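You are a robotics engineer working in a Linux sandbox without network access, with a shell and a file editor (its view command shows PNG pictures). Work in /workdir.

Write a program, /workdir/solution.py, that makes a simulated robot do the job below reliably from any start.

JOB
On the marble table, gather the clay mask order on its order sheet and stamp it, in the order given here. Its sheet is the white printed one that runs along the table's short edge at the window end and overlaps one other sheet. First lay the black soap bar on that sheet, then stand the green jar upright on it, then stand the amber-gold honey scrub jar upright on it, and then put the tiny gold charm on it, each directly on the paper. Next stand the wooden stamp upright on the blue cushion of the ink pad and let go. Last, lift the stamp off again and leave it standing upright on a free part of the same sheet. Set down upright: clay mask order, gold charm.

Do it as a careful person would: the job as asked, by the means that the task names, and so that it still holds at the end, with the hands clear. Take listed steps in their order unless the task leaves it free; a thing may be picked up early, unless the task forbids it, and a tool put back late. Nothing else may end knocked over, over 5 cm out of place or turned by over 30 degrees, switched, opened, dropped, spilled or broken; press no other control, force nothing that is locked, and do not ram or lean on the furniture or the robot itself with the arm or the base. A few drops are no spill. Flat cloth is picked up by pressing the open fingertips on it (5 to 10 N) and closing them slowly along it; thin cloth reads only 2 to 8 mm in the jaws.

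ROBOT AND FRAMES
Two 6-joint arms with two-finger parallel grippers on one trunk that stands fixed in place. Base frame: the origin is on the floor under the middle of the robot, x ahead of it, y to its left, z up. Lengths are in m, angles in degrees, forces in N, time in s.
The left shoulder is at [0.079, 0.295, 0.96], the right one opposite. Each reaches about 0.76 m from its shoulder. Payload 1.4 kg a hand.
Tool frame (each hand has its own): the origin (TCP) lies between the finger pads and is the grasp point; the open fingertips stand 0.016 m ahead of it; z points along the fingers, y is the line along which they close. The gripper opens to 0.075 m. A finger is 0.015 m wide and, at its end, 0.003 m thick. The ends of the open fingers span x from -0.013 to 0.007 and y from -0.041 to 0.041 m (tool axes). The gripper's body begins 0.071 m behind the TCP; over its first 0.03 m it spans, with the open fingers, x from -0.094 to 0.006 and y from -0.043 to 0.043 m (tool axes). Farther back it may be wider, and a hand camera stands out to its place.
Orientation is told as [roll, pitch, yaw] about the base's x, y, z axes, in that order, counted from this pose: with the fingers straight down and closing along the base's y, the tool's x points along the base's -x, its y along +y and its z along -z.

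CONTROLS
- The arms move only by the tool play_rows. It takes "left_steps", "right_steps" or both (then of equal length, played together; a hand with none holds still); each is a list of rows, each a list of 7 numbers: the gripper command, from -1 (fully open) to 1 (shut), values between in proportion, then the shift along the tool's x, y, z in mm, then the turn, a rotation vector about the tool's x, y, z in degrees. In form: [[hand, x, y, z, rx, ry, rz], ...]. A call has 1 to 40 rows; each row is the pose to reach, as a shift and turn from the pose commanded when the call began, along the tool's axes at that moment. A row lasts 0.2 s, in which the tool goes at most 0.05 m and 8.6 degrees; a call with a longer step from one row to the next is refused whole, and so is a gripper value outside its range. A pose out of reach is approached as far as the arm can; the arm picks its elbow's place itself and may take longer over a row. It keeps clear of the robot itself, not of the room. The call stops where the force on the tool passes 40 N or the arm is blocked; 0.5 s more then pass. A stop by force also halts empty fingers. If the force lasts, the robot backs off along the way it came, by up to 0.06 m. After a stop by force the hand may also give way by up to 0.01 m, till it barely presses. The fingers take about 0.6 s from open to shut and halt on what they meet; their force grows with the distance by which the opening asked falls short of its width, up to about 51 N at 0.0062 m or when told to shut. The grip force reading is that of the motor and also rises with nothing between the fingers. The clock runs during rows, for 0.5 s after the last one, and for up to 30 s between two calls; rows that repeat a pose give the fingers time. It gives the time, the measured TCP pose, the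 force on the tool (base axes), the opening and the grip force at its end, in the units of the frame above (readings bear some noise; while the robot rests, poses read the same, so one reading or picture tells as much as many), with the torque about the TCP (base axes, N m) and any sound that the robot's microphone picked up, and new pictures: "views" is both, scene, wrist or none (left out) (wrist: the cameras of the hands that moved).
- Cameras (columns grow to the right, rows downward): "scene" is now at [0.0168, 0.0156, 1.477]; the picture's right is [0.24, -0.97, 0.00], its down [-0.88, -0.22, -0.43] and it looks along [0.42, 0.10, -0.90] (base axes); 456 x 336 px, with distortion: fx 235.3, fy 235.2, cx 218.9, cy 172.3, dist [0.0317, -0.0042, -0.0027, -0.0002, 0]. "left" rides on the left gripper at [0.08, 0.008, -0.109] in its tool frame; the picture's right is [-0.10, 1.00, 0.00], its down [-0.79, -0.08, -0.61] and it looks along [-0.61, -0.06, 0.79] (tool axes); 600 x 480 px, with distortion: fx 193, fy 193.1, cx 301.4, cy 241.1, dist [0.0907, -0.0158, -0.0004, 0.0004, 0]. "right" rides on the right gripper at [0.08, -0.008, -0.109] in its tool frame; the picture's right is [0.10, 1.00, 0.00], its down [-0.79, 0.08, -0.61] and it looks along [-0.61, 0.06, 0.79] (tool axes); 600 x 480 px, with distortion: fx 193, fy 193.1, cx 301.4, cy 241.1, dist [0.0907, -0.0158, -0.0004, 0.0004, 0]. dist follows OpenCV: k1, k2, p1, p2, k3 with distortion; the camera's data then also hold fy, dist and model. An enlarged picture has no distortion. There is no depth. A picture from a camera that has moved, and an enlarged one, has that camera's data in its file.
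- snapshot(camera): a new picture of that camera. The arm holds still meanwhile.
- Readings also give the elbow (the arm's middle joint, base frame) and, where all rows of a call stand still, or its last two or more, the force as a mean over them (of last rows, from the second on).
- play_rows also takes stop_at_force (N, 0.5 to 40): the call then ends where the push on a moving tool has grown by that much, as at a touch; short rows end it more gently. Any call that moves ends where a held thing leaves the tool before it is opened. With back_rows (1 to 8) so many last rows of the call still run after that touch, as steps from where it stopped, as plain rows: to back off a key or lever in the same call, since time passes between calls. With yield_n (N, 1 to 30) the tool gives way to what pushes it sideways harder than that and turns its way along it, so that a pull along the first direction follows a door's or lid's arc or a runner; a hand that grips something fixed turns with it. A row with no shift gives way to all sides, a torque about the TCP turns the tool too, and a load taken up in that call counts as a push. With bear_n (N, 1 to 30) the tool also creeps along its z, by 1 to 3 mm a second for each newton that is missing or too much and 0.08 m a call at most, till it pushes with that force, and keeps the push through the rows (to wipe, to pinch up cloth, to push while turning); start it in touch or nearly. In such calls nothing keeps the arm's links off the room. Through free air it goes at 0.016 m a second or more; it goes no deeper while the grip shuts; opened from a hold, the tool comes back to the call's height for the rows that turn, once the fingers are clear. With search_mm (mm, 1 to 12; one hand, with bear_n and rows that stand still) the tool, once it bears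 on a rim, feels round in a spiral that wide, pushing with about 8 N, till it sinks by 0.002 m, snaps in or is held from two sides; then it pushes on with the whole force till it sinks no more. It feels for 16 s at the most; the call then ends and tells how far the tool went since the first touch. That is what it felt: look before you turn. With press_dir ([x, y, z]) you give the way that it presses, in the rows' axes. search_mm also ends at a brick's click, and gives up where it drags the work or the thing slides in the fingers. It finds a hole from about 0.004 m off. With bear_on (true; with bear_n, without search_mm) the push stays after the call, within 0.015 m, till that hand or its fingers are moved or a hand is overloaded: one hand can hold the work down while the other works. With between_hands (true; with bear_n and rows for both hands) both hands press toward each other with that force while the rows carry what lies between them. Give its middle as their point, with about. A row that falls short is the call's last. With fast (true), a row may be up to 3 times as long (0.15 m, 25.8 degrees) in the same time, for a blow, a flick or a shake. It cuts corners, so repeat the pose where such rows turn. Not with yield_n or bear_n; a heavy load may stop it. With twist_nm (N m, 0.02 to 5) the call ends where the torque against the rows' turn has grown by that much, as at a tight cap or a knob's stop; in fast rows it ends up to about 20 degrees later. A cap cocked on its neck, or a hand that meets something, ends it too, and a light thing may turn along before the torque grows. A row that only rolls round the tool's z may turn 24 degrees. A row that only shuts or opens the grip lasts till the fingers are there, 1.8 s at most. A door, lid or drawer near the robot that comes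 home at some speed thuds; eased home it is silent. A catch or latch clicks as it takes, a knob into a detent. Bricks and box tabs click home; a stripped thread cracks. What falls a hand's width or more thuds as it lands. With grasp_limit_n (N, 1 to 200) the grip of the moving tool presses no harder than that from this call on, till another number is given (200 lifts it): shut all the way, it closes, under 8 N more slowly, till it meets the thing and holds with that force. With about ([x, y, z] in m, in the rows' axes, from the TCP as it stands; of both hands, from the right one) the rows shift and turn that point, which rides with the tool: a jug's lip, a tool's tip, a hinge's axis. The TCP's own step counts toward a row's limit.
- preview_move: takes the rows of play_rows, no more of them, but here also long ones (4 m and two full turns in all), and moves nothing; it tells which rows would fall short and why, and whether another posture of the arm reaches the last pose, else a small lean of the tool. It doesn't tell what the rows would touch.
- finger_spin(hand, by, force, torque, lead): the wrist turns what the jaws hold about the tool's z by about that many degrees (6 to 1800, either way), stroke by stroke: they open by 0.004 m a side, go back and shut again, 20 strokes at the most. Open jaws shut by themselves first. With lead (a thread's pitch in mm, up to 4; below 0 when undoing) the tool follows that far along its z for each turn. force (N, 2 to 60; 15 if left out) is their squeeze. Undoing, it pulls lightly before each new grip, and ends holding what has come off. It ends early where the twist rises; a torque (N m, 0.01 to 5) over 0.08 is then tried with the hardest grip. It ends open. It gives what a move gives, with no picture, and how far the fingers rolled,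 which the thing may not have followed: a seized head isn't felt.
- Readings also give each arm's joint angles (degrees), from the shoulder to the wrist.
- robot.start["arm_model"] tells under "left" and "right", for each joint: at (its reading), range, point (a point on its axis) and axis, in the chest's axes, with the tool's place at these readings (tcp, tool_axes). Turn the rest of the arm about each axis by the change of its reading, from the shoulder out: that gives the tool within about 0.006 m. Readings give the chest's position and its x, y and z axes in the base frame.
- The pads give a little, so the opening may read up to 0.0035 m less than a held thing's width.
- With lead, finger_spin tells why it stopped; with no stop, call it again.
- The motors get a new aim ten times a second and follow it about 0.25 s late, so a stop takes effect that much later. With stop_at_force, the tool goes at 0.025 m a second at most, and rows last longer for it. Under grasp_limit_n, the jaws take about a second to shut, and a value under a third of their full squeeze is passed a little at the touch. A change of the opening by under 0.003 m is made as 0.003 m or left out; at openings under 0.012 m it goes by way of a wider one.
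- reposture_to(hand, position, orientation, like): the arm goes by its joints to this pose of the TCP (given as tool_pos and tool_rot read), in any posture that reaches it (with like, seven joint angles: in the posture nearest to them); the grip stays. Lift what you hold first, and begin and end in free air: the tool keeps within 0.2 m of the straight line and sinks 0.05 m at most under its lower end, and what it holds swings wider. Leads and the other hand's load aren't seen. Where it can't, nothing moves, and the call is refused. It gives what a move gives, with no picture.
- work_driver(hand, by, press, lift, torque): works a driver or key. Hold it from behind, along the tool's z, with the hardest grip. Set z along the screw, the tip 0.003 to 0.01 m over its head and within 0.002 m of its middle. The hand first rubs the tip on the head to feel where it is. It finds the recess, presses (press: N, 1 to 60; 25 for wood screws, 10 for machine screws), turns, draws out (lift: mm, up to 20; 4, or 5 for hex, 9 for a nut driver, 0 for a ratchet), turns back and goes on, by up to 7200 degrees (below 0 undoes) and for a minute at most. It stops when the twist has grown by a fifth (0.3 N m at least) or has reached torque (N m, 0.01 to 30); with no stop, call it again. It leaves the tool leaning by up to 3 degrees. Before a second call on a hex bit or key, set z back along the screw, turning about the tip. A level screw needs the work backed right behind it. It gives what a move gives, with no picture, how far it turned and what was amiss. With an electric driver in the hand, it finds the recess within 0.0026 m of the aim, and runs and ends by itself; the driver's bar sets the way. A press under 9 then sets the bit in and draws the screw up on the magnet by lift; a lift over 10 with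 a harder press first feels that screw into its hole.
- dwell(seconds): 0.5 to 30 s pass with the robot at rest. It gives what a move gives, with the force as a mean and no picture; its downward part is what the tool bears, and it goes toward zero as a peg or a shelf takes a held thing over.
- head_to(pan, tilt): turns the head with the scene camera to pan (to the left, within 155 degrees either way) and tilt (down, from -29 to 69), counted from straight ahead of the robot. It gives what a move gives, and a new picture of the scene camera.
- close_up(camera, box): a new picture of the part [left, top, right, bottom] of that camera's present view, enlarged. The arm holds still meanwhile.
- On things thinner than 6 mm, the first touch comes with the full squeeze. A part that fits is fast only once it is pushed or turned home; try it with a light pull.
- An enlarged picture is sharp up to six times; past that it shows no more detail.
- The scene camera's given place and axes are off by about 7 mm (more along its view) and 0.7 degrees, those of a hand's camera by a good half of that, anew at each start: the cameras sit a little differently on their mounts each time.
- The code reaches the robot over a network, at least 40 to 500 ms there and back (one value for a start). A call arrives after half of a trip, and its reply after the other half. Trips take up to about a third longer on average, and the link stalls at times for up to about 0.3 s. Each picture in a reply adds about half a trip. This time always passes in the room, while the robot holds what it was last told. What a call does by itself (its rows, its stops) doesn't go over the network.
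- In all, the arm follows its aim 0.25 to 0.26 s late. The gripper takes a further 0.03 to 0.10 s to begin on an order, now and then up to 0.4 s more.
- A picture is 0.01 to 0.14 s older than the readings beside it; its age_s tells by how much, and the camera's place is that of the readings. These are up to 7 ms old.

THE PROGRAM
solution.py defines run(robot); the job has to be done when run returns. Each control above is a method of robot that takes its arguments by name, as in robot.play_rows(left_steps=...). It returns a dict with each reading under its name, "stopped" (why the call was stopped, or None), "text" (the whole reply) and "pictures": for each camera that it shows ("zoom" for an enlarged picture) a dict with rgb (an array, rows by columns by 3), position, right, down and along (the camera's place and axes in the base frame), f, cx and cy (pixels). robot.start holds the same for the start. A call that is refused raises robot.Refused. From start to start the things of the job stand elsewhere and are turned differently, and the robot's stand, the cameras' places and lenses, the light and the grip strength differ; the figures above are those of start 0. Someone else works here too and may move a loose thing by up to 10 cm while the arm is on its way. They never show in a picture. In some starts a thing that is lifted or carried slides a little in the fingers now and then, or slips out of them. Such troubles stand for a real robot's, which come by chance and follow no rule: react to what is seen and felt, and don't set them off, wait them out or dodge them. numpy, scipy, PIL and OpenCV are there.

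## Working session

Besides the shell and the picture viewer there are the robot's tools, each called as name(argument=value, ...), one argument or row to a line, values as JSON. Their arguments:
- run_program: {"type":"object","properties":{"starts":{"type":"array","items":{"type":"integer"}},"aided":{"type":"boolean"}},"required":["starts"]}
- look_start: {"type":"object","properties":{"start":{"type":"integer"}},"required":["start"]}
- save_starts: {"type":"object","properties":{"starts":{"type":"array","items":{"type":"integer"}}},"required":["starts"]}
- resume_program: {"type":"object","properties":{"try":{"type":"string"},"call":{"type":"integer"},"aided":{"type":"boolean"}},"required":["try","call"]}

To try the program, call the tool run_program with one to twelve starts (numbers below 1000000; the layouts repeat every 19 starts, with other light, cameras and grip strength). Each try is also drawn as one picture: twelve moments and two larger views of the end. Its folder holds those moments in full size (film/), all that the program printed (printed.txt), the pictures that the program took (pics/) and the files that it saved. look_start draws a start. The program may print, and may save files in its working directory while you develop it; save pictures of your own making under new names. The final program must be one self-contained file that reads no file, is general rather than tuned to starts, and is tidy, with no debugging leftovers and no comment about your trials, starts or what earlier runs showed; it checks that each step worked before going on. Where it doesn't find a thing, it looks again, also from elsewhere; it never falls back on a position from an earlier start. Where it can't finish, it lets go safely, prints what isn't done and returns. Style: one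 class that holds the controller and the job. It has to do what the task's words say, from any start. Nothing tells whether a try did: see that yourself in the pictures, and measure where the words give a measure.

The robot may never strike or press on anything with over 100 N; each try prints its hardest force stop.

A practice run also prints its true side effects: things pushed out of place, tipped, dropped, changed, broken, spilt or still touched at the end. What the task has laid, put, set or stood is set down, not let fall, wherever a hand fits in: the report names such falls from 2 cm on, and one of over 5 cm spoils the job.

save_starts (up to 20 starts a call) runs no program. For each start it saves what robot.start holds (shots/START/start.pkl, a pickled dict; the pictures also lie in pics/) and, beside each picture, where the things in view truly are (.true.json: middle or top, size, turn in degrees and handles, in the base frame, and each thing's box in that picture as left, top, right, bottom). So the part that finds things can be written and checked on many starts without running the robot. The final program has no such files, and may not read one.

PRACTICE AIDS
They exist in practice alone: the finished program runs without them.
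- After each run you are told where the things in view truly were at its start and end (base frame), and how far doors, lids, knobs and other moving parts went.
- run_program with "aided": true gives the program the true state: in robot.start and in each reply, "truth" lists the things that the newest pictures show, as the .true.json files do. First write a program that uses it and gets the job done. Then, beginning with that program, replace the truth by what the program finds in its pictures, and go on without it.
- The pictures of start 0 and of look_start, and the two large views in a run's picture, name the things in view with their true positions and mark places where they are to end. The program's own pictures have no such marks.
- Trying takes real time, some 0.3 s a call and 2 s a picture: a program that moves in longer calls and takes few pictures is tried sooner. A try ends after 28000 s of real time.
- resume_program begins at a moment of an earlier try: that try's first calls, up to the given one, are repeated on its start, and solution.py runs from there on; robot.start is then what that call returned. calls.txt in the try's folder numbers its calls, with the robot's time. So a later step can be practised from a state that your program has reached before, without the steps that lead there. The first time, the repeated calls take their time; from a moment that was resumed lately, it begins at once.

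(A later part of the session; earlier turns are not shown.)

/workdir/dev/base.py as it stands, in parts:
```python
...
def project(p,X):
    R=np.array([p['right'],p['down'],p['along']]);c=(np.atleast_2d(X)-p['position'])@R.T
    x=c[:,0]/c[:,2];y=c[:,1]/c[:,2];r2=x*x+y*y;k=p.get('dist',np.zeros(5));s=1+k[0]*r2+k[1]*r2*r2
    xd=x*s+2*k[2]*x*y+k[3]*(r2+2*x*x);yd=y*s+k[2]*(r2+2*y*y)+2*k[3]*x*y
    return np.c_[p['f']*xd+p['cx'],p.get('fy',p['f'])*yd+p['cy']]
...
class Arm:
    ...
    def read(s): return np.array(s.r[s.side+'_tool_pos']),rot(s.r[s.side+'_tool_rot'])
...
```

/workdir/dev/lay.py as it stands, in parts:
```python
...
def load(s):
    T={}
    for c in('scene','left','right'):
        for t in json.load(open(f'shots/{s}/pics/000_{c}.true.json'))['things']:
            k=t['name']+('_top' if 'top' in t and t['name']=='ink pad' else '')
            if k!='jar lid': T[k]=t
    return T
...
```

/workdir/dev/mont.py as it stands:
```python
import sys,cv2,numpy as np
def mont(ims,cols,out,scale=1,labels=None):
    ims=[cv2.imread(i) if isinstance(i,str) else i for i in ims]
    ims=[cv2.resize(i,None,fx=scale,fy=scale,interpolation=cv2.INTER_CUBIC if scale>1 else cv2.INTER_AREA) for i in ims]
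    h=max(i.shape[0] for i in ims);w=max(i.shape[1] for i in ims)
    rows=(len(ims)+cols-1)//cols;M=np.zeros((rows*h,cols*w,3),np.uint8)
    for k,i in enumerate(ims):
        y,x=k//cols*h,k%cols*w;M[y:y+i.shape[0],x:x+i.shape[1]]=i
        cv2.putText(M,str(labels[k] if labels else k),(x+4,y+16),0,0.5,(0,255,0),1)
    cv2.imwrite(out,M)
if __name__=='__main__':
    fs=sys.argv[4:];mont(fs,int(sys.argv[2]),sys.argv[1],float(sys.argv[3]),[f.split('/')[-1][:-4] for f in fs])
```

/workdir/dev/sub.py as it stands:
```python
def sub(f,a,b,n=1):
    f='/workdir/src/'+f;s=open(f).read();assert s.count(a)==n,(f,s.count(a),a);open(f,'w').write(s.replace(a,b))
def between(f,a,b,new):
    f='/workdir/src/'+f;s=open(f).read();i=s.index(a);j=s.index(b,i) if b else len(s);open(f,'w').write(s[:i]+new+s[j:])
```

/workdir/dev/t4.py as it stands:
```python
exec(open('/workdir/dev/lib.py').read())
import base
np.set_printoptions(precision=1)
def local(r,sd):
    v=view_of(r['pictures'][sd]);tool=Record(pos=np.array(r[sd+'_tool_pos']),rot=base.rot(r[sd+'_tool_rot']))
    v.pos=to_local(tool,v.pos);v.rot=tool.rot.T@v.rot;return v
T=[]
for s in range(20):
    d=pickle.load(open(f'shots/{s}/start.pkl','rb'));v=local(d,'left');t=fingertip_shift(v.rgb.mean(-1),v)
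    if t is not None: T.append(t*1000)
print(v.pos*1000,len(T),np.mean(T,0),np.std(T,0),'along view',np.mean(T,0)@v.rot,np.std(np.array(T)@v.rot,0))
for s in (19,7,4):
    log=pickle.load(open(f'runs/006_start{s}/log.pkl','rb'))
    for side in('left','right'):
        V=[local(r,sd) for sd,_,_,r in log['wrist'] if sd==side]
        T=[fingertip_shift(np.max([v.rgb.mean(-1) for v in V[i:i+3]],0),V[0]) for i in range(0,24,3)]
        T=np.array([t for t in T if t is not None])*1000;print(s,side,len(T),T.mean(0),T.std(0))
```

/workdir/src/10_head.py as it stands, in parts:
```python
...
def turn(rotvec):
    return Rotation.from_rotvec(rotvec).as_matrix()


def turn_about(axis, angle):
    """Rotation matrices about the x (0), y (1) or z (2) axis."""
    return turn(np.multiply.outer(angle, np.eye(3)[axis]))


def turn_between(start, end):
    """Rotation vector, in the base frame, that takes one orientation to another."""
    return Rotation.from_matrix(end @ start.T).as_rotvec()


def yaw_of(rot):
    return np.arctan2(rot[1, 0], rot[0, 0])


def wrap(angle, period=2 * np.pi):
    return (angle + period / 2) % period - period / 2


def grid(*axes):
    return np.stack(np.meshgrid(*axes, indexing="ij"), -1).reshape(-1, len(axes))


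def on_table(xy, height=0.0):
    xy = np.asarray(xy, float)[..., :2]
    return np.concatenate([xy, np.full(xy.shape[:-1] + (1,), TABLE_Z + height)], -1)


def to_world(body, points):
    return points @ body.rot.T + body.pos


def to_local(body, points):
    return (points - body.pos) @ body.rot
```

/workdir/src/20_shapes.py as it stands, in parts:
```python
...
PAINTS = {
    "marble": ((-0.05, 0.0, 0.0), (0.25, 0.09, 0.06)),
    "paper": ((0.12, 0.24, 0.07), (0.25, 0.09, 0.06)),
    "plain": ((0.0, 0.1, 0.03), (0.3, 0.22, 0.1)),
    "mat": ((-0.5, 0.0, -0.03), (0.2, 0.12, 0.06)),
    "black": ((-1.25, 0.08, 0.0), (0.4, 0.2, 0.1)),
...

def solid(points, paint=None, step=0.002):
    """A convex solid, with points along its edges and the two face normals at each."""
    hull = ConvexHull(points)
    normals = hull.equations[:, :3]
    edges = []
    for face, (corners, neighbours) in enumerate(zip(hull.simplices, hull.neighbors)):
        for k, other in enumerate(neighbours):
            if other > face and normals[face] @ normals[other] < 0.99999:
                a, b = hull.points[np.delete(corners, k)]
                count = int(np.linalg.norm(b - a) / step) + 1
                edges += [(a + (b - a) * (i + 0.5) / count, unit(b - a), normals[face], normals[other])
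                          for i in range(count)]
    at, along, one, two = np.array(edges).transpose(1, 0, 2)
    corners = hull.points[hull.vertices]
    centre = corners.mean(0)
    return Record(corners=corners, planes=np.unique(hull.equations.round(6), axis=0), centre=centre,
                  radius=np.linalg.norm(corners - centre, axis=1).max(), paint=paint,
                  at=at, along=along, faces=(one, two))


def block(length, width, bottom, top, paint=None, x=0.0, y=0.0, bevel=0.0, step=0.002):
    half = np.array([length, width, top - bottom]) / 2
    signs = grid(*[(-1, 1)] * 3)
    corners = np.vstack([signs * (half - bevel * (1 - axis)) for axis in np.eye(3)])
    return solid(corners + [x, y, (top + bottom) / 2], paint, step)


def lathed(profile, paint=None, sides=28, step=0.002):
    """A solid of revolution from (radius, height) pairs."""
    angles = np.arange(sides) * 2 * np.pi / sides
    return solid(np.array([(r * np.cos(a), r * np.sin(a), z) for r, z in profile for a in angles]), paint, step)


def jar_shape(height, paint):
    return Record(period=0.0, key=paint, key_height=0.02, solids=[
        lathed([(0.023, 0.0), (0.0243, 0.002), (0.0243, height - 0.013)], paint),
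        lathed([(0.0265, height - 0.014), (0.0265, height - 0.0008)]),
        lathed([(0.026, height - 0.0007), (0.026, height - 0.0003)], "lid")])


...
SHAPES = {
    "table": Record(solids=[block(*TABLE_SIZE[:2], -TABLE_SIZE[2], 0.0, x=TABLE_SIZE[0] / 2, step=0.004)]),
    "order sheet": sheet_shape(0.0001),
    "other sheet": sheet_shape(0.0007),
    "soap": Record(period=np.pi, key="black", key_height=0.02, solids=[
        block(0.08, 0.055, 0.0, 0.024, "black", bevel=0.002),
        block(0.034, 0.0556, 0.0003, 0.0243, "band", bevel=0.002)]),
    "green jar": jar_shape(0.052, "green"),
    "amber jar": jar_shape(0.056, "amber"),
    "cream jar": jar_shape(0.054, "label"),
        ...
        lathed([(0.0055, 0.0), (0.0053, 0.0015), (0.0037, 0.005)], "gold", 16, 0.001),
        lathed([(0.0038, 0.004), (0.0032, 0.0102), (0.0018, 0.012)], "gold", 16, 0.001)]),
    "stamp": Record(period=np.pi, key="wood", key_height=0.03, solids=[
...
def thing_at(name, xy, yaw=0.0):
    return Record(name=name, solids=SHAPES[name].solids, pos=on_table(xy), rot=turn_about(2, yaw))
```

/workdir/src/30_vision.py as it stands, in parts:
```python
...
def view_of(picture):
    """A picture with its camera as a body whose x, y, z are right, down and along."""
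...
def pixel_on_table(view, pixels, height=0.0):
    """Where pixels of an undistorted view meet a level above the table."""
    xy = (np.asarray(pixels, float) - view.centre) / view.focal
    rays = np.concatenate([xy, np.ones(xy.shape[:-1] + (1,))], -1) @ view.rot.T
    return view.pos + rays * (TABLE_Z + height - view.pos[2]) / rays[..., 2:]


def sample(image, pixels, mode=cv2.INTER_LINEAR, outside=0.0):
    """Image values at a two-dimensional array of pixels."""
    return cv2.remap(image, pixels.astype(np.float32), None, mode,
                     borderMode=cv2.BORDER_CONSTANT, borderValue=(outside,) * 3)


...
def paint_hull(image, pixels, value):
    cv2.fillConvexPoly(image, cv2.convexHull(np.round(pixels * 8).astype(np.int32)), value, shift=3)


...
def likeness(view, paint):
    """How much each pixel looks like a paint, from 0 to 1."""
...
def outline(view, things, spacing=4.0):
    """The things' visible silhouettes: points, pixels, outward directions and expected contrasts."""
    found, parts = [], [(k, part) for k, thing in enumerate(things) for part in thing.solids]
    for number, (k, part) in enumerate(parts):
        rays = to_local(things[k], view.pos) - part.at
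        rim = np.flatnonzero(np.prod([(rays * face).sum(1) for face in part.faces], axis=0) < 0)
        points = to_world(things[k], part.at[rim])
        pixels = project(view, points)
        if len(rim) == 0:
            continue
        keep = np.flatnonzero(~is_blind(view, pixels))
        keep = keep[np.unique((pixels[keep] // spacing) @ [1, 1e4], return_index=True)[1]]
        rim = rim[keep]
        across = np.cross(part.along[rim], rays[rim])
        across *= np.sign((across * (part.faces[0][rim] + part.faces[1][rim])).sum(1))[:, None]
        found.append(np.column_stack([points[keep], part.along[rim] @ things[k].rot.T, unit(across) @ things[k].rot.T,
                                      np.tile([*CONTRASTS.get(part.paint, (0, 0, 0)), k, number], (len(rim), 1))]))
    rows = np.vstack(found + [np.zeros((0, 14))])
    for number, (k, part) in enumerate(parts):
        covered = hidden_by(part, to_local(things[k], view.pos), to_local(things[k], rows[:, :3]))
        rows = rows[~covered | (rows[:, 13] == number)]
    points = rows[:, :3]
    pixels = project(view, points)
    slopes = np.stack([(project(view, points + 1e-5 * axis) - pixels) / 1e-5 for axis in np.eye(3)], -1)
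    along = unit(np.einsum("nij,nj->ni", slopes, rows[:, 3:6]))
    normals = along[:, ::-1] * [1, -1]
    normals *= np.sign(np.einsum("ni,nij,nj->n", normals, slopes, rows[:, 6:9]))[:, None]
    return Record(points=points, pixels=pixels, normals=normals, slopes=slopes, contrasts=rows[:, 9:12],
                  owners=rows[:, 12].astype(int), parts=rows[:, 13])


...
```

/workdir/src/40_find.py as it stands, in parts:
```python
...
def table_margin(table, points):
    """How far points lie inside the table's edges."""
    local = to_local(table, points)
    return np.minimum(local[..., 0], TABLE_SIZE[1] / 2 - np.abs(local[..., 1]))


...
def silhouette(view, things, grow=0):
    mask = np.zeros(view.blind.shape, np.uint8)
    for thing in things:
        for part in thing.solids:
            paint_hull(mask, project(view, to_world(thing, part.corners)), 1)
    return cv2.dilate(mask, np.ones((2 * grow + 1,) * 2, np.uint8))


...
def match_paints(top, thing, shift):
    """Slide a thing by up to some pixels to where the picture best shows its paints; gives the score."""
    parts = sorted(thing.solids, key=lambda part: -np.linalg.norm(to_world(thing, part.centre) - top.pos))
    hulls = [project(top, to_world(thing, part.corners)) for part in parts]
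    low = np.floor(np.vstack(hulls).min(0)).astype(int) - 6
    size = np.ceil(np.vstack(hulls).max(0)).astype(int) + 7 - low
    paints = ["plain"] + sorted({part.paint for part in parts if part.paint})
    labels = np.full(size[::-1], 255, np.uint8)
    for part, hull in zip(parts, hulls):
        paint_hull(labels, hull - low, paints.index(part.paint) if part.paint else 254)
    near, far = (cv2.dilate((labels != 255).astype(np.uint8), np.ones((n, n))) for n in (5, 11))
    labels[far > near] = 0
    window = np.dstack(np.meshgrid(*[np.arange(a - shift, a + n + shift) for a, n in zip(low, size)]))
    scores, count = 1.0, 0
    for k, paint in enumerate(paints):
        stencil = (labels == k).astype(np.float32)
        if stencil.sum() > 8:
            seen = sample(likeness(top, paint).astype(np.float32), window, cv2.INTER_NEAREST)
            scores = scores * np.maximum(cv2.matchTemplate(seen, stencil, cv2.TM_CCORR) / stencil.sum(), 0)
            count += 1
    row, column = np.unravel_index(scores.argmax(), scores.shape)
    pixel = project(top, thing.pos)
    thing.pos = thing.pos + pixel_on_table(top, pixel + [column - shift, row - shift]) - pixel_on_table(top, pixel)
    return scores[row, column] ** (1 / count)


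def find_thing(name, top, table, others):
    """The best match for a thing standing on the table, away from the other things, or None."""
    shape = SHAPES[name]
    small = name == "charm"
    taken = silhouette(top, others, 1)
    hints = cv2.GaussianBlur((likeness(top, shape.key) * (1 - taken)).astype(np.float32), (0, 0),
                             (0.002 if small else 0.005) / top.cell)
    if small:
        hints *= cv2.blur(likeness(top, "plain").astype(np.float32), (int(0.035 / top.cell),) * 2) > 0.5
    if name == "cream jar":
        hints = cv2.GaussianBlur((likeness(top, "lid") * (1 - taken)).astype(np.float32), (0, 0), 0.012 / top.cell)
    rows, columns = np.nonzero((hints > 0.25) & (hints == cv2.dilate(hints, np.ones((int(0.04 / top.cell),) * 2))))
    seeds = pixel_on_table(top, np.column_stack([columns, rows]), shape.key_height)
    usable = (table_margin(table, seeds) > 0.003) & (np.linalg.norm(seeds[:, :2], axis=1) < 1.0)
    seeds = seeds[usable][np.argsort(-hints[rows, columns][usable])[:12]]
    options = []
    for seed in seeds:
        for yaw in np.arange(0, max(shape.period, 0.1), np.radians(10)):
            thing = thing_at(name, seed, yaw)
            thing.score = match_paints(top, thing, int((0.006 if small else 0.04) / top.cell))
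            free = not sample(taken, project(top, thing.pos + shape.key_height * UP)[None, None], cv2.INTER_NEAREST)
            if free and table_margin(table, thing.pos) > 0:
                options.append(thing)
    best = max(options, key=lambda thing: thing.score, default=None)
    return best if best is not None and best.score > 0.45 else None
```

View /workdir/v/a.png

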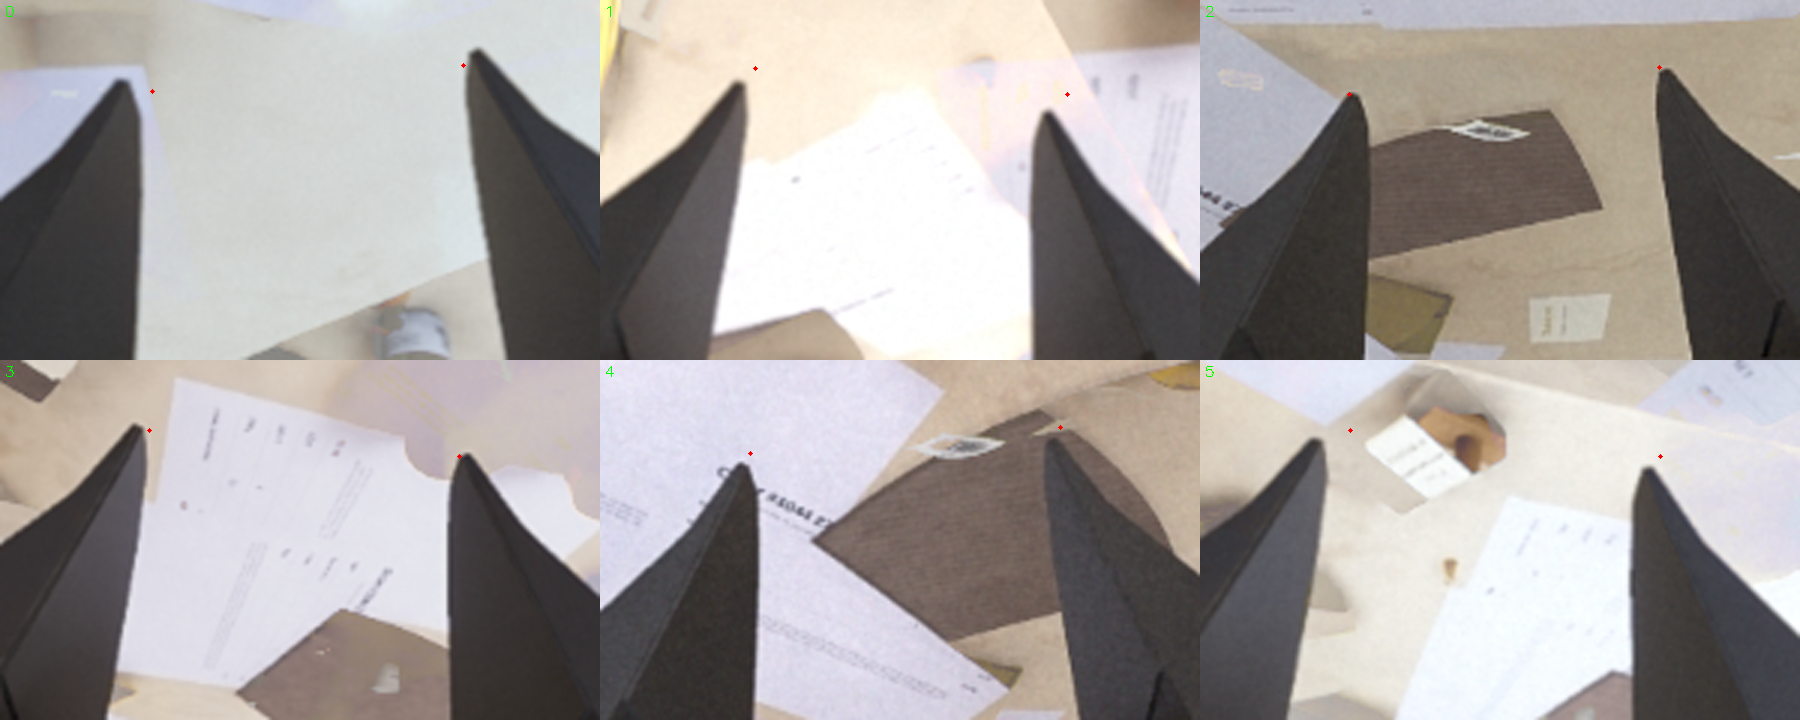

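```bash
cd /workdir && cat > src/45_hand.py <<'EOF'


# ---------------------------------------------------------------- the arms and hands

SHOULDERS = {"left": np.array([0.06, 0.3, 0.96]), "right": np.array([0.06, -0.3, 0.96])}
# For heading, shoulder, elbow and the three wrist joints: the axis, and the link that follows.
LINKS = ((2, (0.02, 0.0, 0.0)), (1, (0.0, 0.0, 0.264)), (1, (-0.06, 0.0, 0.245)),
         (1, (0.0, 0.0, 0.074)), (0, (0.0, 0.0, 0.0)), (2, (0.044, 0.0, 0.1663)))
STRAIGHT_ELBOW = np.arctan2(0.06, 0.245)
JOINT_RANGES = np.radians([[-140, -85, 22, -86, -86, -116], [140, 115, 170, 86, 86, 116]])
JOINT_FRICTION = np.radians([0.12, 0.6, 0.42, 0.3, 0.33, 0.3])
# What the readings miss: six joint offsets, a shift of the whole arm, a turn and a shift of the hand.
ERROR_SPREAD = np.array([0.015, 0.025, 0.025, 0.07, 0.03, 0.04] + [0.008] * 3 + [0.008] * 3 + [0.003] * 3)
ERROR_DRIFT = np.array([0.002, 0.003, 0.003, 0.005, 0.004, 0.004] + [0.001] * 3 + [0.002] * 3 + [0.0005] * 3)
FULL_OPENING = 0.075
FINGERTIP = np.array([0.0065, 0.0012, 0.016])  # in the tool frame, with y counted from the pad
# Sections of a finger: z, x of its back edge, thickness.
FINGER = ((0.016, -0.007, 0.003), (0.006, -0.014, 0.005), (-0.005, -0.023, 0.008), (-0.017, -0.033, 0.014),
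          (-0.03, -0.046, 0.021), (-0.046, -0.094, 0.027), (-0.062, -0.094, 0.03))


def leaning(heading, tilt, cant=0.0):
    """The tool's orientation with the fingers tilted forward along a heading, and canted sideways."""
    return turn_about(2, heading) @ turn_about(0, cant) @ turn_about(1, -tilt) @ FINGERS_DOWN


def tool_pose(side, joints, errors=np.zeros(15)):
    pos, rot = SHOULDERS[side] + errors[6:9], np.eye(3)
    for k, (axis, link) in enumerate(LINKS):
        rot = rot @ turn_about(axis, joints[..., k] + errors[k])
        pos = pos + rot @ link
    return Record(pos=pos + rot @ errors[12:], rot=rot @ turn(errors[9:12]))


def joints_for(side, pos, rot, errors=np.zeros(15)):
    """Joint readings that bring the tool to poses; the elbow comes out straight where they are too far."""
    rot = rot @ turn(-errors[9:12])
    wrist = pos - rot @ (errors[12:] + LINKS[5][1]) - SHOULDERS[side] - errors[6:9]
    heading = np.arctan2(wrist[..., 1], wrist[..., 0])
    local = turn_about(2, -heading) @ rot
    pitch = np.arctan2(local[..., 0, 2], local[..., 2, 2]) % (2 * np.pi)
    out = np.hypot(wrist[..., 0], wrist[..., 1]) - LINKS[0][1][0] - LINKS[3][1][2] * np.sin(pitch)
    up = wrist[..., 2] - LINKS[3][1][2] * np.cos(pitch)
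    upper, lower = np.linalg.norm([LINKS[1][1], LINKS[2][1]], axis=1)
    bend = np.arccos(np.clip((out ** 2 + up ** 2 - upper ** 2 - lower ** 2) / (2 * upper * lower), -1, 1))
    shoulder = np.arctan2(out, up) - np.arctan2(lower * np.sin(bend), upper + lower * np.cos(bend))
    elbow = bend + STRAIGHT_ELBOW
    return np.stack([heading, shoulder, elbow, pitch - shoulder - elbow, -np.arcsin(np.clip(local[..., 1, 2], -1, 1)),
                     np.arctan2(local[..., 1, 0], local[..., 1, 1])], -1) - errors[:6]


def joint_margin(joints):
    return np.minimum(joints - JOINT_RANGES[0], JOINT_RANGES[1] - joints).min(-1)


def twist_between(start, end):
    return np.concatenate([turn_between(start.rot, end.rot), end.pos - start.pos])


def error_rates(side, joints, errors):
    """How the tool turns and shifts with each of the errors; the first six are also the joints' rates."""
    pose = tool_pose(side, joints, errors)
    return np.transpose([twist_between(pose, tool_pose(side, joints, errors + 1e-5 * step)) / 1e-5
                         for step in np.eye(len(errors))])


def finger_points(opening, side):
    return np.array([(x, side * (opening / 2 + y), z) for z, back, thickness in FINGER for y in (0.0, thickness)
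                     for x in np.linspace(back, 0.0065, 2 + int(-back / 0.025))])


def hand_balls(opening):
    """The hand as balls in the tool frame: x, y, z and radius."""
    palm = grid(np.linspace(-0.094, 0.006, 5), np.linspace(-0.043, 0.043, 5), [-0.071])
    points = np.vstack([finger_points(opening, -1), finger_points(opening, 1), palm])
    camera = [(0.085, y, -0.117, 0.018) for y in (-0.008, 0.008)] + [(x, 0.0, -0.109, 0.008) for x in (0.02, 0.04, 0.06)]
    motors = [(-0.044, 0.0, -0.105, 0.035), (-0.044, 0.0, -0.165, 0.06), (0.03, 0.0, -0.17, 0.03)]
    return np.vstack([np.column_stack([points, np.zeros(len(points))]), camera, motors])


def mask_hand(view, tool, opening):
    """Mark the pixels of a hand camera's view that show the hand itself."""
    for side in (-1, 1):
        finger = finger_points(opening, side)
        for part in (finger[finger[:, 2] > -0.02], finger[finger[:, 2] < -0.01]):
            paint_hull(view.blind, project(view, to_world(tool, part)), 1)
    paint_hull(view.blind, project(view, to_world(tool, grid((-0.094, 0.008), (-0.05, 0.05), (-0.06, -0.112)))), 1)
    view.blind = cv2.dilate(view.blind, np.ones((7, 7)))


def fingertip_shift(lightness, camera):
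    """Where the TCP is seen in the tool frame, from the open fingertips against a light ground, or None."""
    zoom, seen = 4, []
    tips = np.array([FINGERTIP * [1, side, 1] + [0, side * FULL_OPENING / 2, 0] for side in (-1, 1)])
    for expected in project(camera, tips):
        window = np.dstack(np.meshgrid(*[np.arange(-30, 30, 1 / zoom)] * 2)) + expected
        patch = sample(lightness, window, cv2.INTER_CUBIC)
        dark, light = np.percentile(patch, [2, 60])
        _, labels, stats, _ = cv2.connectedComponentsWithStats((patch < (dark + light) / 2).astype(np.uint8))
        finger = np.bincount(labels[-1], minlength=2)[1:].argmax() + 1
        if light < 1.6 * dark or finger >= len(stats) or stats[finger, cv2.CC_STAT_TOP] == 0:
            return None
        row = stats[finger, cv2.CC_STAT_TOP]
        columns = np.flatnonzero(labels[min(row + zoom, len(labels) - 1)] == finger)
        if not 0 < len(columns) < 7 * zoom:
            return None
        seen.append([window[row, columns, 0].mean(), window[row, 0, 1] - 0.3])
    shift = np.zeros(3)
    for _ in range(4):
        misfit = (seen - project(camera, tips + shift)).ravel()
        rates = [(project(camera, tips + shift + 1e-5 * axis) - project(camera, tips + shift)).ravel() / 1e-5
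                 for axis in np.eye(3)]
        shift += np.linalg.lstsq(np.transpose(rates), misfit, rcond=None)[0]
    return shift if np.abs(misfit).max() < 2.0 and np.linalg.norm(shift) < 0.04 else None
EOF
python3 dev/t4.py; cat > dev/t6.py <<'EOF'
exec(open('/workdir/dev/lib.py').read())
import base
ims=[]
for s in(7,4,19):
  log=pickle.load(open(f'runs/006_start{s}/log.pkl','rb'))
  for side in ('left','right'):
    V=[]
    for sd,_,_,r in log['wrist']:
        if sd==side:
            v=view_of(r['pictures'][sd]);tool=Record(pos=np.array(r[sd+'_tool_pos']),rot=base.rot(r[sd+'_tool_rot']))
            v.pos=to_local(tool,v.pos);v.rot=tool.rot.T@v.rot;V.append(v)
    print(np.std([v.pos for v in V],0)*1000,np.degrees(np.std([turn_between(V[0].rot,v.rot) for v in V],0)))
    v=V[0];v.rgb=np.max([v.rgb for v in V],0);v.pos=v.pos-fingertip_shift(v.rgb.mean(-1),v)
    mask_hand(v,Record(pos=np.zeros(3),rot=np.eye(3)),0.075)
    im=v.rgb[...,::-1].astype(np.uint8).copy();cv2.drawContours(im,cv2.findContours(v.blind,cv2.RETR_LIST,1)[0],-1,(0,0,255));ims.append(im)
mont(ims,3,'v/a.png')
EOF
python3 dev/t6.py
```

```text
[  80.4    8.  -109.9] 7 [ 0.8 -0.4 -1.6] [2.4 1.3 3.7] along view [-0.5  0.3 -1.7] [1.4 2.6 3.5]
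19 left 4 [-1.2 -2.  -2.2] [0.1 0.  0.2]
19 right 7 [ 3.  -5.8 -9.8] [0.1 0.1 0.1]
7 left 8 [ 11.8  -0.8 -13.8] [0.1 0.  0.2]
7 right 7 [-3.6 -4.1 -1.6] [0.2 0.1 0.1]
4 left 8 [ 0.8  1.3 -1.4] [0.1 0.  0.1]
4 right 7 [ 5.1 -1.2 -6.7] [0.1 0.  0.1]
[0.2365 0.3265 0.2323] [0.0355 0.0318 0.0263]
[0.4148 0.5256 0.2923] [0.0289 0.0364 0.0285]
[0.2138 0.3022 0.1935] [0.049  0.0324 0.0286]
[0.2304 0.5034 0.1966] [0.035  0.024  0.0294]
[0.2524 0.2306 0.1824] [0.0281 0.0289 0.0249]
[0.3217 0.4666 0.2087] [0.0321 0.0235 0.0264]
```

View /workdir/v/a.png

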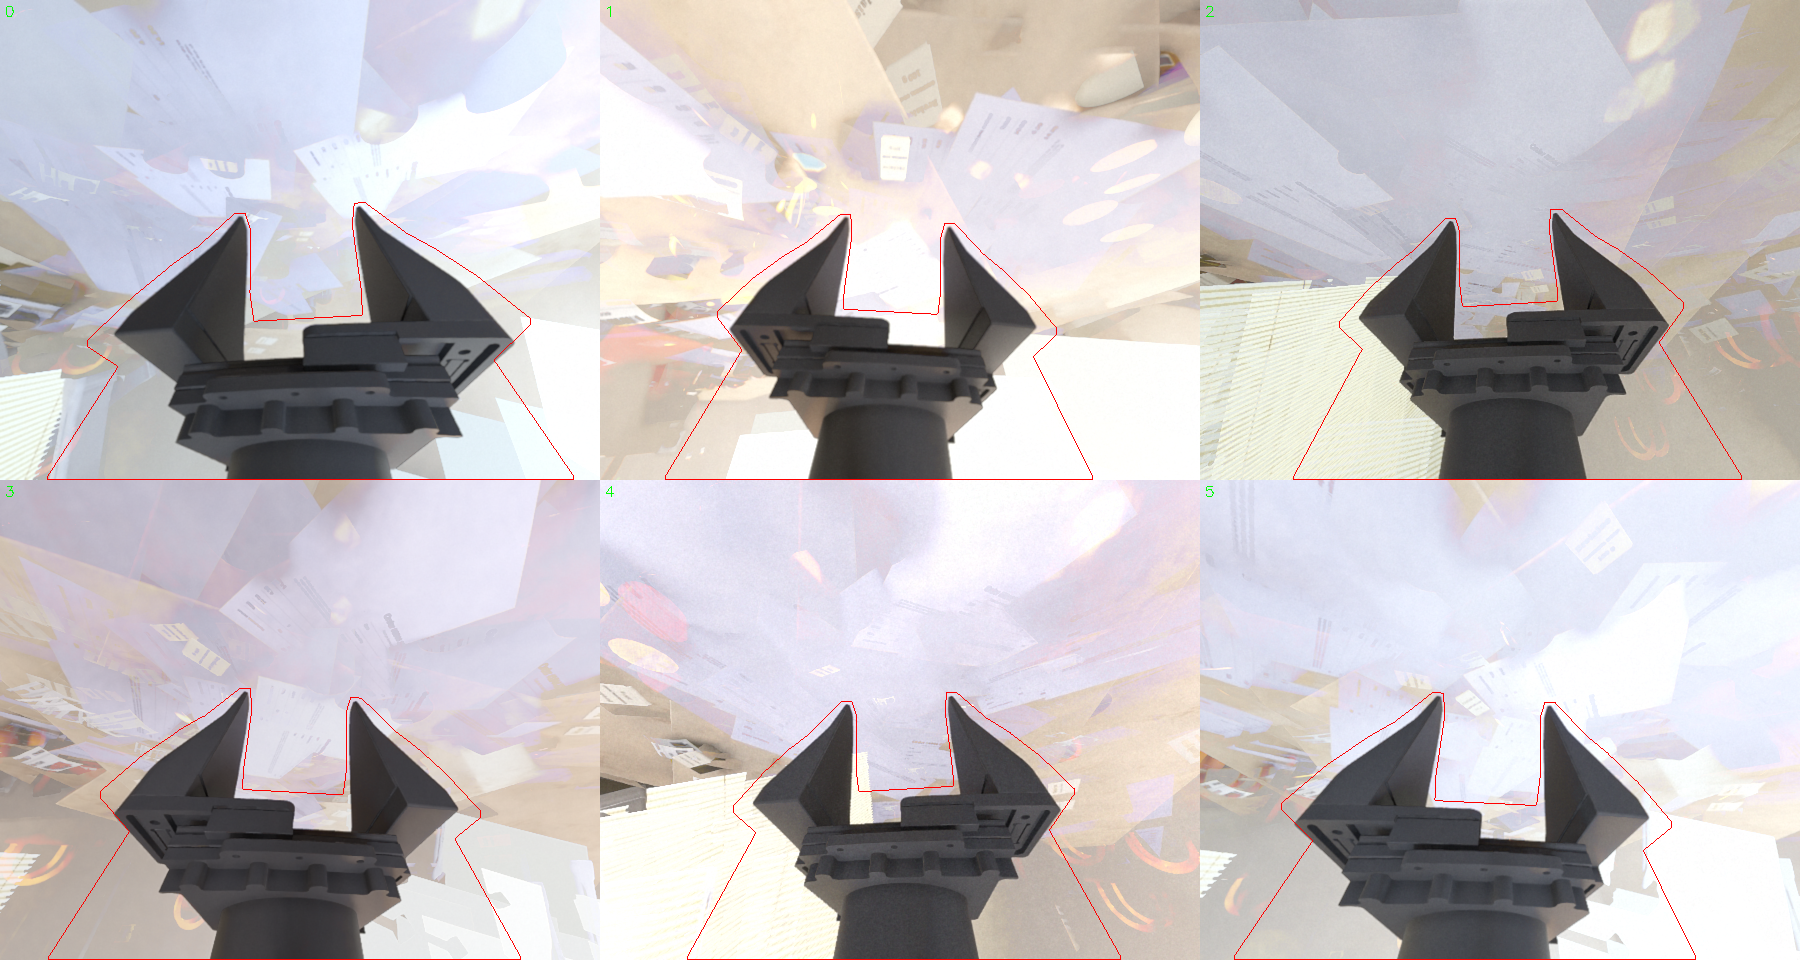

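```bash
cd /workdir && python3 - <<'EOF'
import sys;sys.path.insert(0,'dev')
from sub import *
sub('20_shapes.py','''    at, along, one, two = np.array(edges).transpose(1, 0, 2)
''','''    at, along, one, two = np.array(edges).transpose(1, 0, 2)
''')
sub('20_shapes.py','''def solid(points, paint=None, step=0.002):''','''def solid(points, paint=None, step=0.002, is_round=False):''')
sub('20_shapes.py','''paint=paint,
                  at=at''','''paint=paint, is_round=is_round,
                  at=at''')
sub('20_shapes.py','''    return solid(np.array([(r * np.cos(a), r * np.sin(a), z) for r, z in profile for a in angles]), paint, step)''',
'''    return solid(np.array([(r * np.cos(a), r * np.sin(a), z) for r, z in profile for a in angles]), paint, step, True)''')
sub('20_shapes.py','''(0.0018, 0.012)], "gold", 16, 0.001)]),''','''(0.0018, 0.012)], "gold", 16, 0.001),
        lathed([(0.003, 0.0125), (0.003, 0.019)], "open", 8)]),''')
sub('30_vision.py','''        if len(rim) == 0:
            continue''','''        if len(rim) == 0 or part.paint == "open":
            continue''')
sub('30_vision.py''','''owners=rows[:, 12].astype(int), parts=rows[:, 13])''','''owners=rows[:, 12].astype(int))''')
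sub('40_find.py','''for part in parts if part.paint})''','''for part in parts if part.paint in PAINTS})''')
sub('40_find.py','''paints.index(part.paint) if part.paint else 254)''','''paints.index(part.paint) if part.paint in PAINTS else 254)''')
between('40_find.py','def find_thing(',None,'''def find_thing(name, top, table, others, expected=None):
    """A thing standing on the table, where it is expected or else away from the other things, or None."""
    shape, small = SHAPES[name], name == "charm"
    taken = silhouette(top, others, 1)
    hints = cv2.GaussianBlur((likeness(top, shape.key) * (1 - taken)).astype(np.float32), (0, 0),
                             (0.002 if small else 0.005) / top.cell)
    if small:
        hints *= cv2.blur(likeness(top, "plain").astype(np.float32), (int(0.035 / top.cell),) * 2) > 0.5
    rows, columns = np.nonzero((hints > 0.25) & (hints == cv2.dilate(hints, np.ones((int(0.04 / top.cell),) * 2))))
    seeds = pixel_on_table(top, np.column_stack([columns, rows]), shape.key_height)
    usable = (table_margin(table, seeds) > 0.003) & (np.linalg.norm(seeds[:, :2], axis=1) < 1.0)
    options = []
    for seed in seeds[usable][np.argsort(-hints[rows, columns][usable])[:12]]:
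        for yaw in np.arange(0, max(shape.period, 0.1), np.radians(10)):
            thing = thing_at(name, seed, yaw)
            thing.score = match_paints(top, thing, int((0.006 if small else 0.04) / top.cell))
            free = not sample(taken, project(top, thing.pos + shape.key_height * UP)[None, None], cv2.INTER_NEAREST)
            if free and table_margin(table, thing.pos) > 0:
                options.append(thing)
    if expected is not None:
        thing = Record(**vars(expected))
        thing.score = 1.3 * match_paints(top, thing, int(0.005 / top.cell))
        options.append(thing)
    best = max(options, key=lambda thing: thing.score, default=None)
    return best if best is not None and best.score > 0.45 else None


def find_clutter(top, table, known):
    """Boxes around whatever else is on the table and doesn't look like marble or paper."""
    cells = np.dstack(np.meshgrid(*[np.arange(n) for n in top.blind.shape[::-1]]))
    places = pixel_on_table(top, cells)
    odd = (top.colours[..., 1] < -0.3) | (top.colours[..., 1] > 0.6) | (top.colours[..., 0] < -0.8)
    odd &= (table_margin(table, places) > 0.012) & (np.linalg.norm(places[..., :2], axis=-1) < 1.05)
    odd &= (top.blind == 0) & (silhouette(top, known, int(0.01 / top.cell)) == 0)
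    odd = cv2.morphologyEx(odd.astype(np.uint8), cv2.MORPH_OPEN, np.ones((int(0.012 / top.cell),) * 2))
    clutter = []
    for contour in cv2.findContours(odd, cv2.RETR_EXTERNAL, cv2.CHAIN_APPROX_NONE)[0]:
        rim = pixel_on_table(top, contour[:, 0])
        middle = on_table(rim.mean(0))
        clutter.append(Record(name="clutter", pos=middle, rot=np.eye(3),
                              solids=[solid(np.vstack([rim, rim + 0.05 * UP]) - middle, step=1.0)]))
    return clutter
''')
sub('20_shapes.py','''def jar_shape(height, paint):
    return Record(period=0.0, key=paint, key_height=0.02, solids=[''','''def jar_shape(height, paint):
    return Record(period=0.0, key="lid", key_height=height, solids=[''')
EOF
cat > src/50_plan.py <<'EOF'


# ---------------------------------------------------------------- choosing grips and places

# anchor: the point of the tool that comes to that height on the thing's axis; floor: least height of the
# fingertips; width: of the thing between the pads; opening: of the fingers on their way down and up.
GRIPS = {
    "soap": Record(anchor=(0, 0, 0.002), height=0.012, floor=0.004, width=0.055, opening=0.075, force=25),
    "green jar": Record(anchor=(0, 0, 0.002), height=0.04, floor=0.004, width=0.053, opening=0.075, force=25),
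    "amber jar": Record(anchor=(0, 0, 0.002), height=0.044, floor=0.004, width=0.053, opening=0.075, force=25),
    "charm": Record(anchor=(0.003, 0, 0.014), height=0.0, floor=0.0015, width=0.01, opening=0.032, force=10),
    "stamp": Record(anchor=(0, 0, 0.002), height=0.057, floor=0.004, width=0.028, opening=0.055, force=25),
}
TRUNK = Record(name="trunk", pos=np.zeros(3), rot=np.eye(3), solids=[block(0.3, 0.8, 0.8, 0.95, step=1.0)])
FAR = 0.04  # clearances beyond this aren't told apart


def balls_of(thing):
    """Points all over a thing, as balls in its frame."""
    points = np.vstack([part.at for part in thing.solids])
    points = points[np.argsort(-np.linalg.norm(points - points.mean(0), axis=1))]
    points = points[np.unique(points // 0.014, axis=0, return_index=True)[1]]
    return np.column_stack([points, np.zeros(len(points))])


def placed(balls, pos, rot):
    """Balls at one or many poses."""
    centres = balls[:, :3] @ np.swapaxes(rot, -1, -2) + pos[..., None, :]
    return np.concatenate([centres, np.broadcast_to(balls[:, 3:], centres.shape[:-1] + (1,))], -1).astype(np.float32)


def outside(thing, part, points, upright_faces_only=False):
    """How far points lie outside a part of a thing, at the least."""
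    local = to_local(thing, points)
    if part.is_round:
        low, high = part.corners.min(0), part.corners.max(0)
        gaps = np.stack([np.hypot(local[..., 0], local[..., 1]) - high[0],
                         np.maximum(low[2] - local[..., 2], local[..., 2] - high[2])])
        return np.linalg.norm(np.maximum(gaps, 0), axis=0) + np.minimum(gaps.max(0), 0)
    planes = part.planes[np.abs(part.planes[:, 2]) < 0.01] if upright_faces_only else part.planes
    return (local @ planes[:, :3].T + planes[:, 3]).max(-1)


def clearance(balls, things):
    """The least gap between each set of balls and the things."""
    gaps = np.full(balls.shape[:-1], FAR)
    for thing in things:
        corners = to_world(thing, np.vstack([part.corners for part in thing.solids]))
        low, high = corners.min(0), corners.max(0)
        near = np.ones(gaps.shape, bool)
        for axis in range(3):
            near &= np.abs(balls[..., axis] - (low + high)[axis] / 2) < (high - low)[axis] / 2 + FAR + balls[..., 3]
        close = balls[near]
        for part in thing.solids:
            gaps[near] = np.minimum(gaps[near], outside(thing, part, close[:, :3]) - close[:, 3])
    return gaps.min(-1)


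def height_of(balls):
    """Height of the lowest of each set of balls above the table."""
    return (balls[..., 2] - balls[..., 3]).min(-1) - TABLE_Z


def room_on(surface, covers, points):
    """How far each set of points stays inside a surface and away from the flat things that cover it."""
    room = -outside(surface, surface.solids[0], points, True)
    for cover in covers:
        room = np.minimum(room, outside(cover, cover.solids[0], points, True))
    return room.min(-1)


def shortfall(value, least, ample):
    """A cost that is nothing from an ample value on, ten near the least, and prohibitive below that."""
    return np.where(value < least, np.inf, 10 * np.clip((ample - value) / (ample - least), 0, 1) ** 2)


def posture_cost(arm, pos, rot):
    """Joints near their ends, an outstretched elbow and a hand turned far aside all cost."""
    joints = joints_for(arm.side, pos, rot, arm.errors)
    raised = joints_for(arm.side, pos + 0.09 * UP, rot, arm.errors)
    margin = np.minimum(joint_margin(joints), joint_margin(raised))
    return (0.4 * shortfall(margin, 0.0, 0.15) + 0.2 * shortfall(joints[..., 2], 0.0, 1.2)
            + 0.6 * (joints[..., 5] + arm.errors[5]) ** 2)


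def hand_cost(balls, obstacles):
    camera = balls[..., balls.reshape(-1, *balls.shape[-2:])[0, :, 3] > 0, :]
    return shortfall(clearance(balls, obstacles), 0.004, 0.022) + shortfall(height_of(camera), 0.004, 0.02)


def subset(options, keep):
    return Record(**{key: values[keep] for key, values in vars(options).items()})


def grips_on(thing, arm, obstacles, random, count=2500):
    """Tool poses that take a thing, with their costs."""
    grip, radial = GRIPS[thing.name], thing.pos - SHOULDERS[arm.side]
    tilt = np.radians(random.uniform(-15, 53, count))
    heading = np.arctan2(radial[1], radial[0]) + np.clip(random.normal(0, 0.8, count), -2, 2)
    skew, cant, along = np.zeros((3, count))
    if thing.name == "soap":
        skew, cant, along = np.clip(random.normal(0, 0.5, (3, count)), -1, 1) * [[0.28], [0.14], [0.018]]
        heading += wrap(yaw_of(thing.rot) - heading, np.pi) + skew
    rot = leaning(heading, tilt, cant)
    pos = thing.pos + grip.height * UP + along[:, None] * thing.rot[:, 0] - rot @ grip.anchor
    hand = hand_balls(grip.opening)
    pos[:, 2] += np.maximum(grip.floor - height_of(placed(hand[hand[:, 3] == 0], pos, rot)), 0)
    cost = posture_cost(arm, pos, rot) + (tilt - 0.2) ** 2 + (skew / 0.14) ** 2 + (cant / 0.08) ** 2 + (along / 0.014) ** 2
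    grips = subset(Record(pos=pos, rot=rot, cost=cost), np.isfinite(cost))
    if len(grips.cost):
        grips.balls = placed(hand, grips.pos, grips.rot)
        grips.cost += hand_cost(grips.balls, obstacles)
    return subset(grips, np.isfinite(grips.cost))


def transfers(thing, arm, grips, surface, covers, obstacles, random, count=20000):
    """Ways to set a thing, taken by one of some grips, down on a surface; the cheapest at each spot."""
    corners = surface.solids[0].corners
    spots = grid(*[np.arange(-(n // 0.012), n // 0.012 + 1) * 0.012 for n in corners.max(0)[:2]], [corners[:, 2].max()])
    spots = to_world(surface, spots)
    spots = spots[room_on(surface, covers, spots[:, None]) > 0.012]
    odds = np.exp(-(grips.cost - grips.cost.min()) / 2)
    grip, spot = random.choice(len(odds), count, p=odds / odds.sum()), random.integers(len(spots), size=count)
    spin = random.uniform(-1, 1, count) * random.choice([0.5, 2.0], count)
    swing = turn_about(2, spin)
    ways = Record(spot=spot, grip=grip, place=spots[spot], yaw=yaw_of(thing.rot) + spin, rot=swing @ grips.rot[grip],
                  pos=spots[spot] + np.einsum("nij,nj->ni", swing, grips.pos[grip] - thing.pos))
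    ways.cost = (grips.cost[grip] + posture_cost(arm, ways.pos, ways.rot) + 0.3 * spin ** 2
                 + 3 * np.linalg.norm(ways.place - thing.pos, axis=1))
    ways = subset(ways, np.isfinite(ways.cost))
    ways.load = placed(balls_of(thing), ways.place, turn_about(2, ways.yaw))
    ways.cost += shortfall(room_on(surface, covers, ways.load[..., :3]), 0.003, 0.022)
    ways = cheapest(ways, 30)
    if len(ways.cost):
        ways.hand = placed(hand_balls(GRIPS[thing.name].opening), ways.pos, ways.rot)
        others = [other for other in obstacles if other is not surface]
        ways.cost += hand_cost(ways.hand, obstacles) + shortfall(clearance(ways.load, others), 0.004, 0.022)
    return cheapest(ways, 10)


def cheapest(ways, count):
    """The cheapest few possible ways at each spot."""
    order = np.lexsort([ways.cost, ways.spot])
    rank = np.arange(len(order)) - np.searchsorted(ways.spot[order], ways.spot[order])
    return subset(ways, order[(rank < count) & np.isfinite(ways.cost[order])])
EOF
```

```text
(no output)
```

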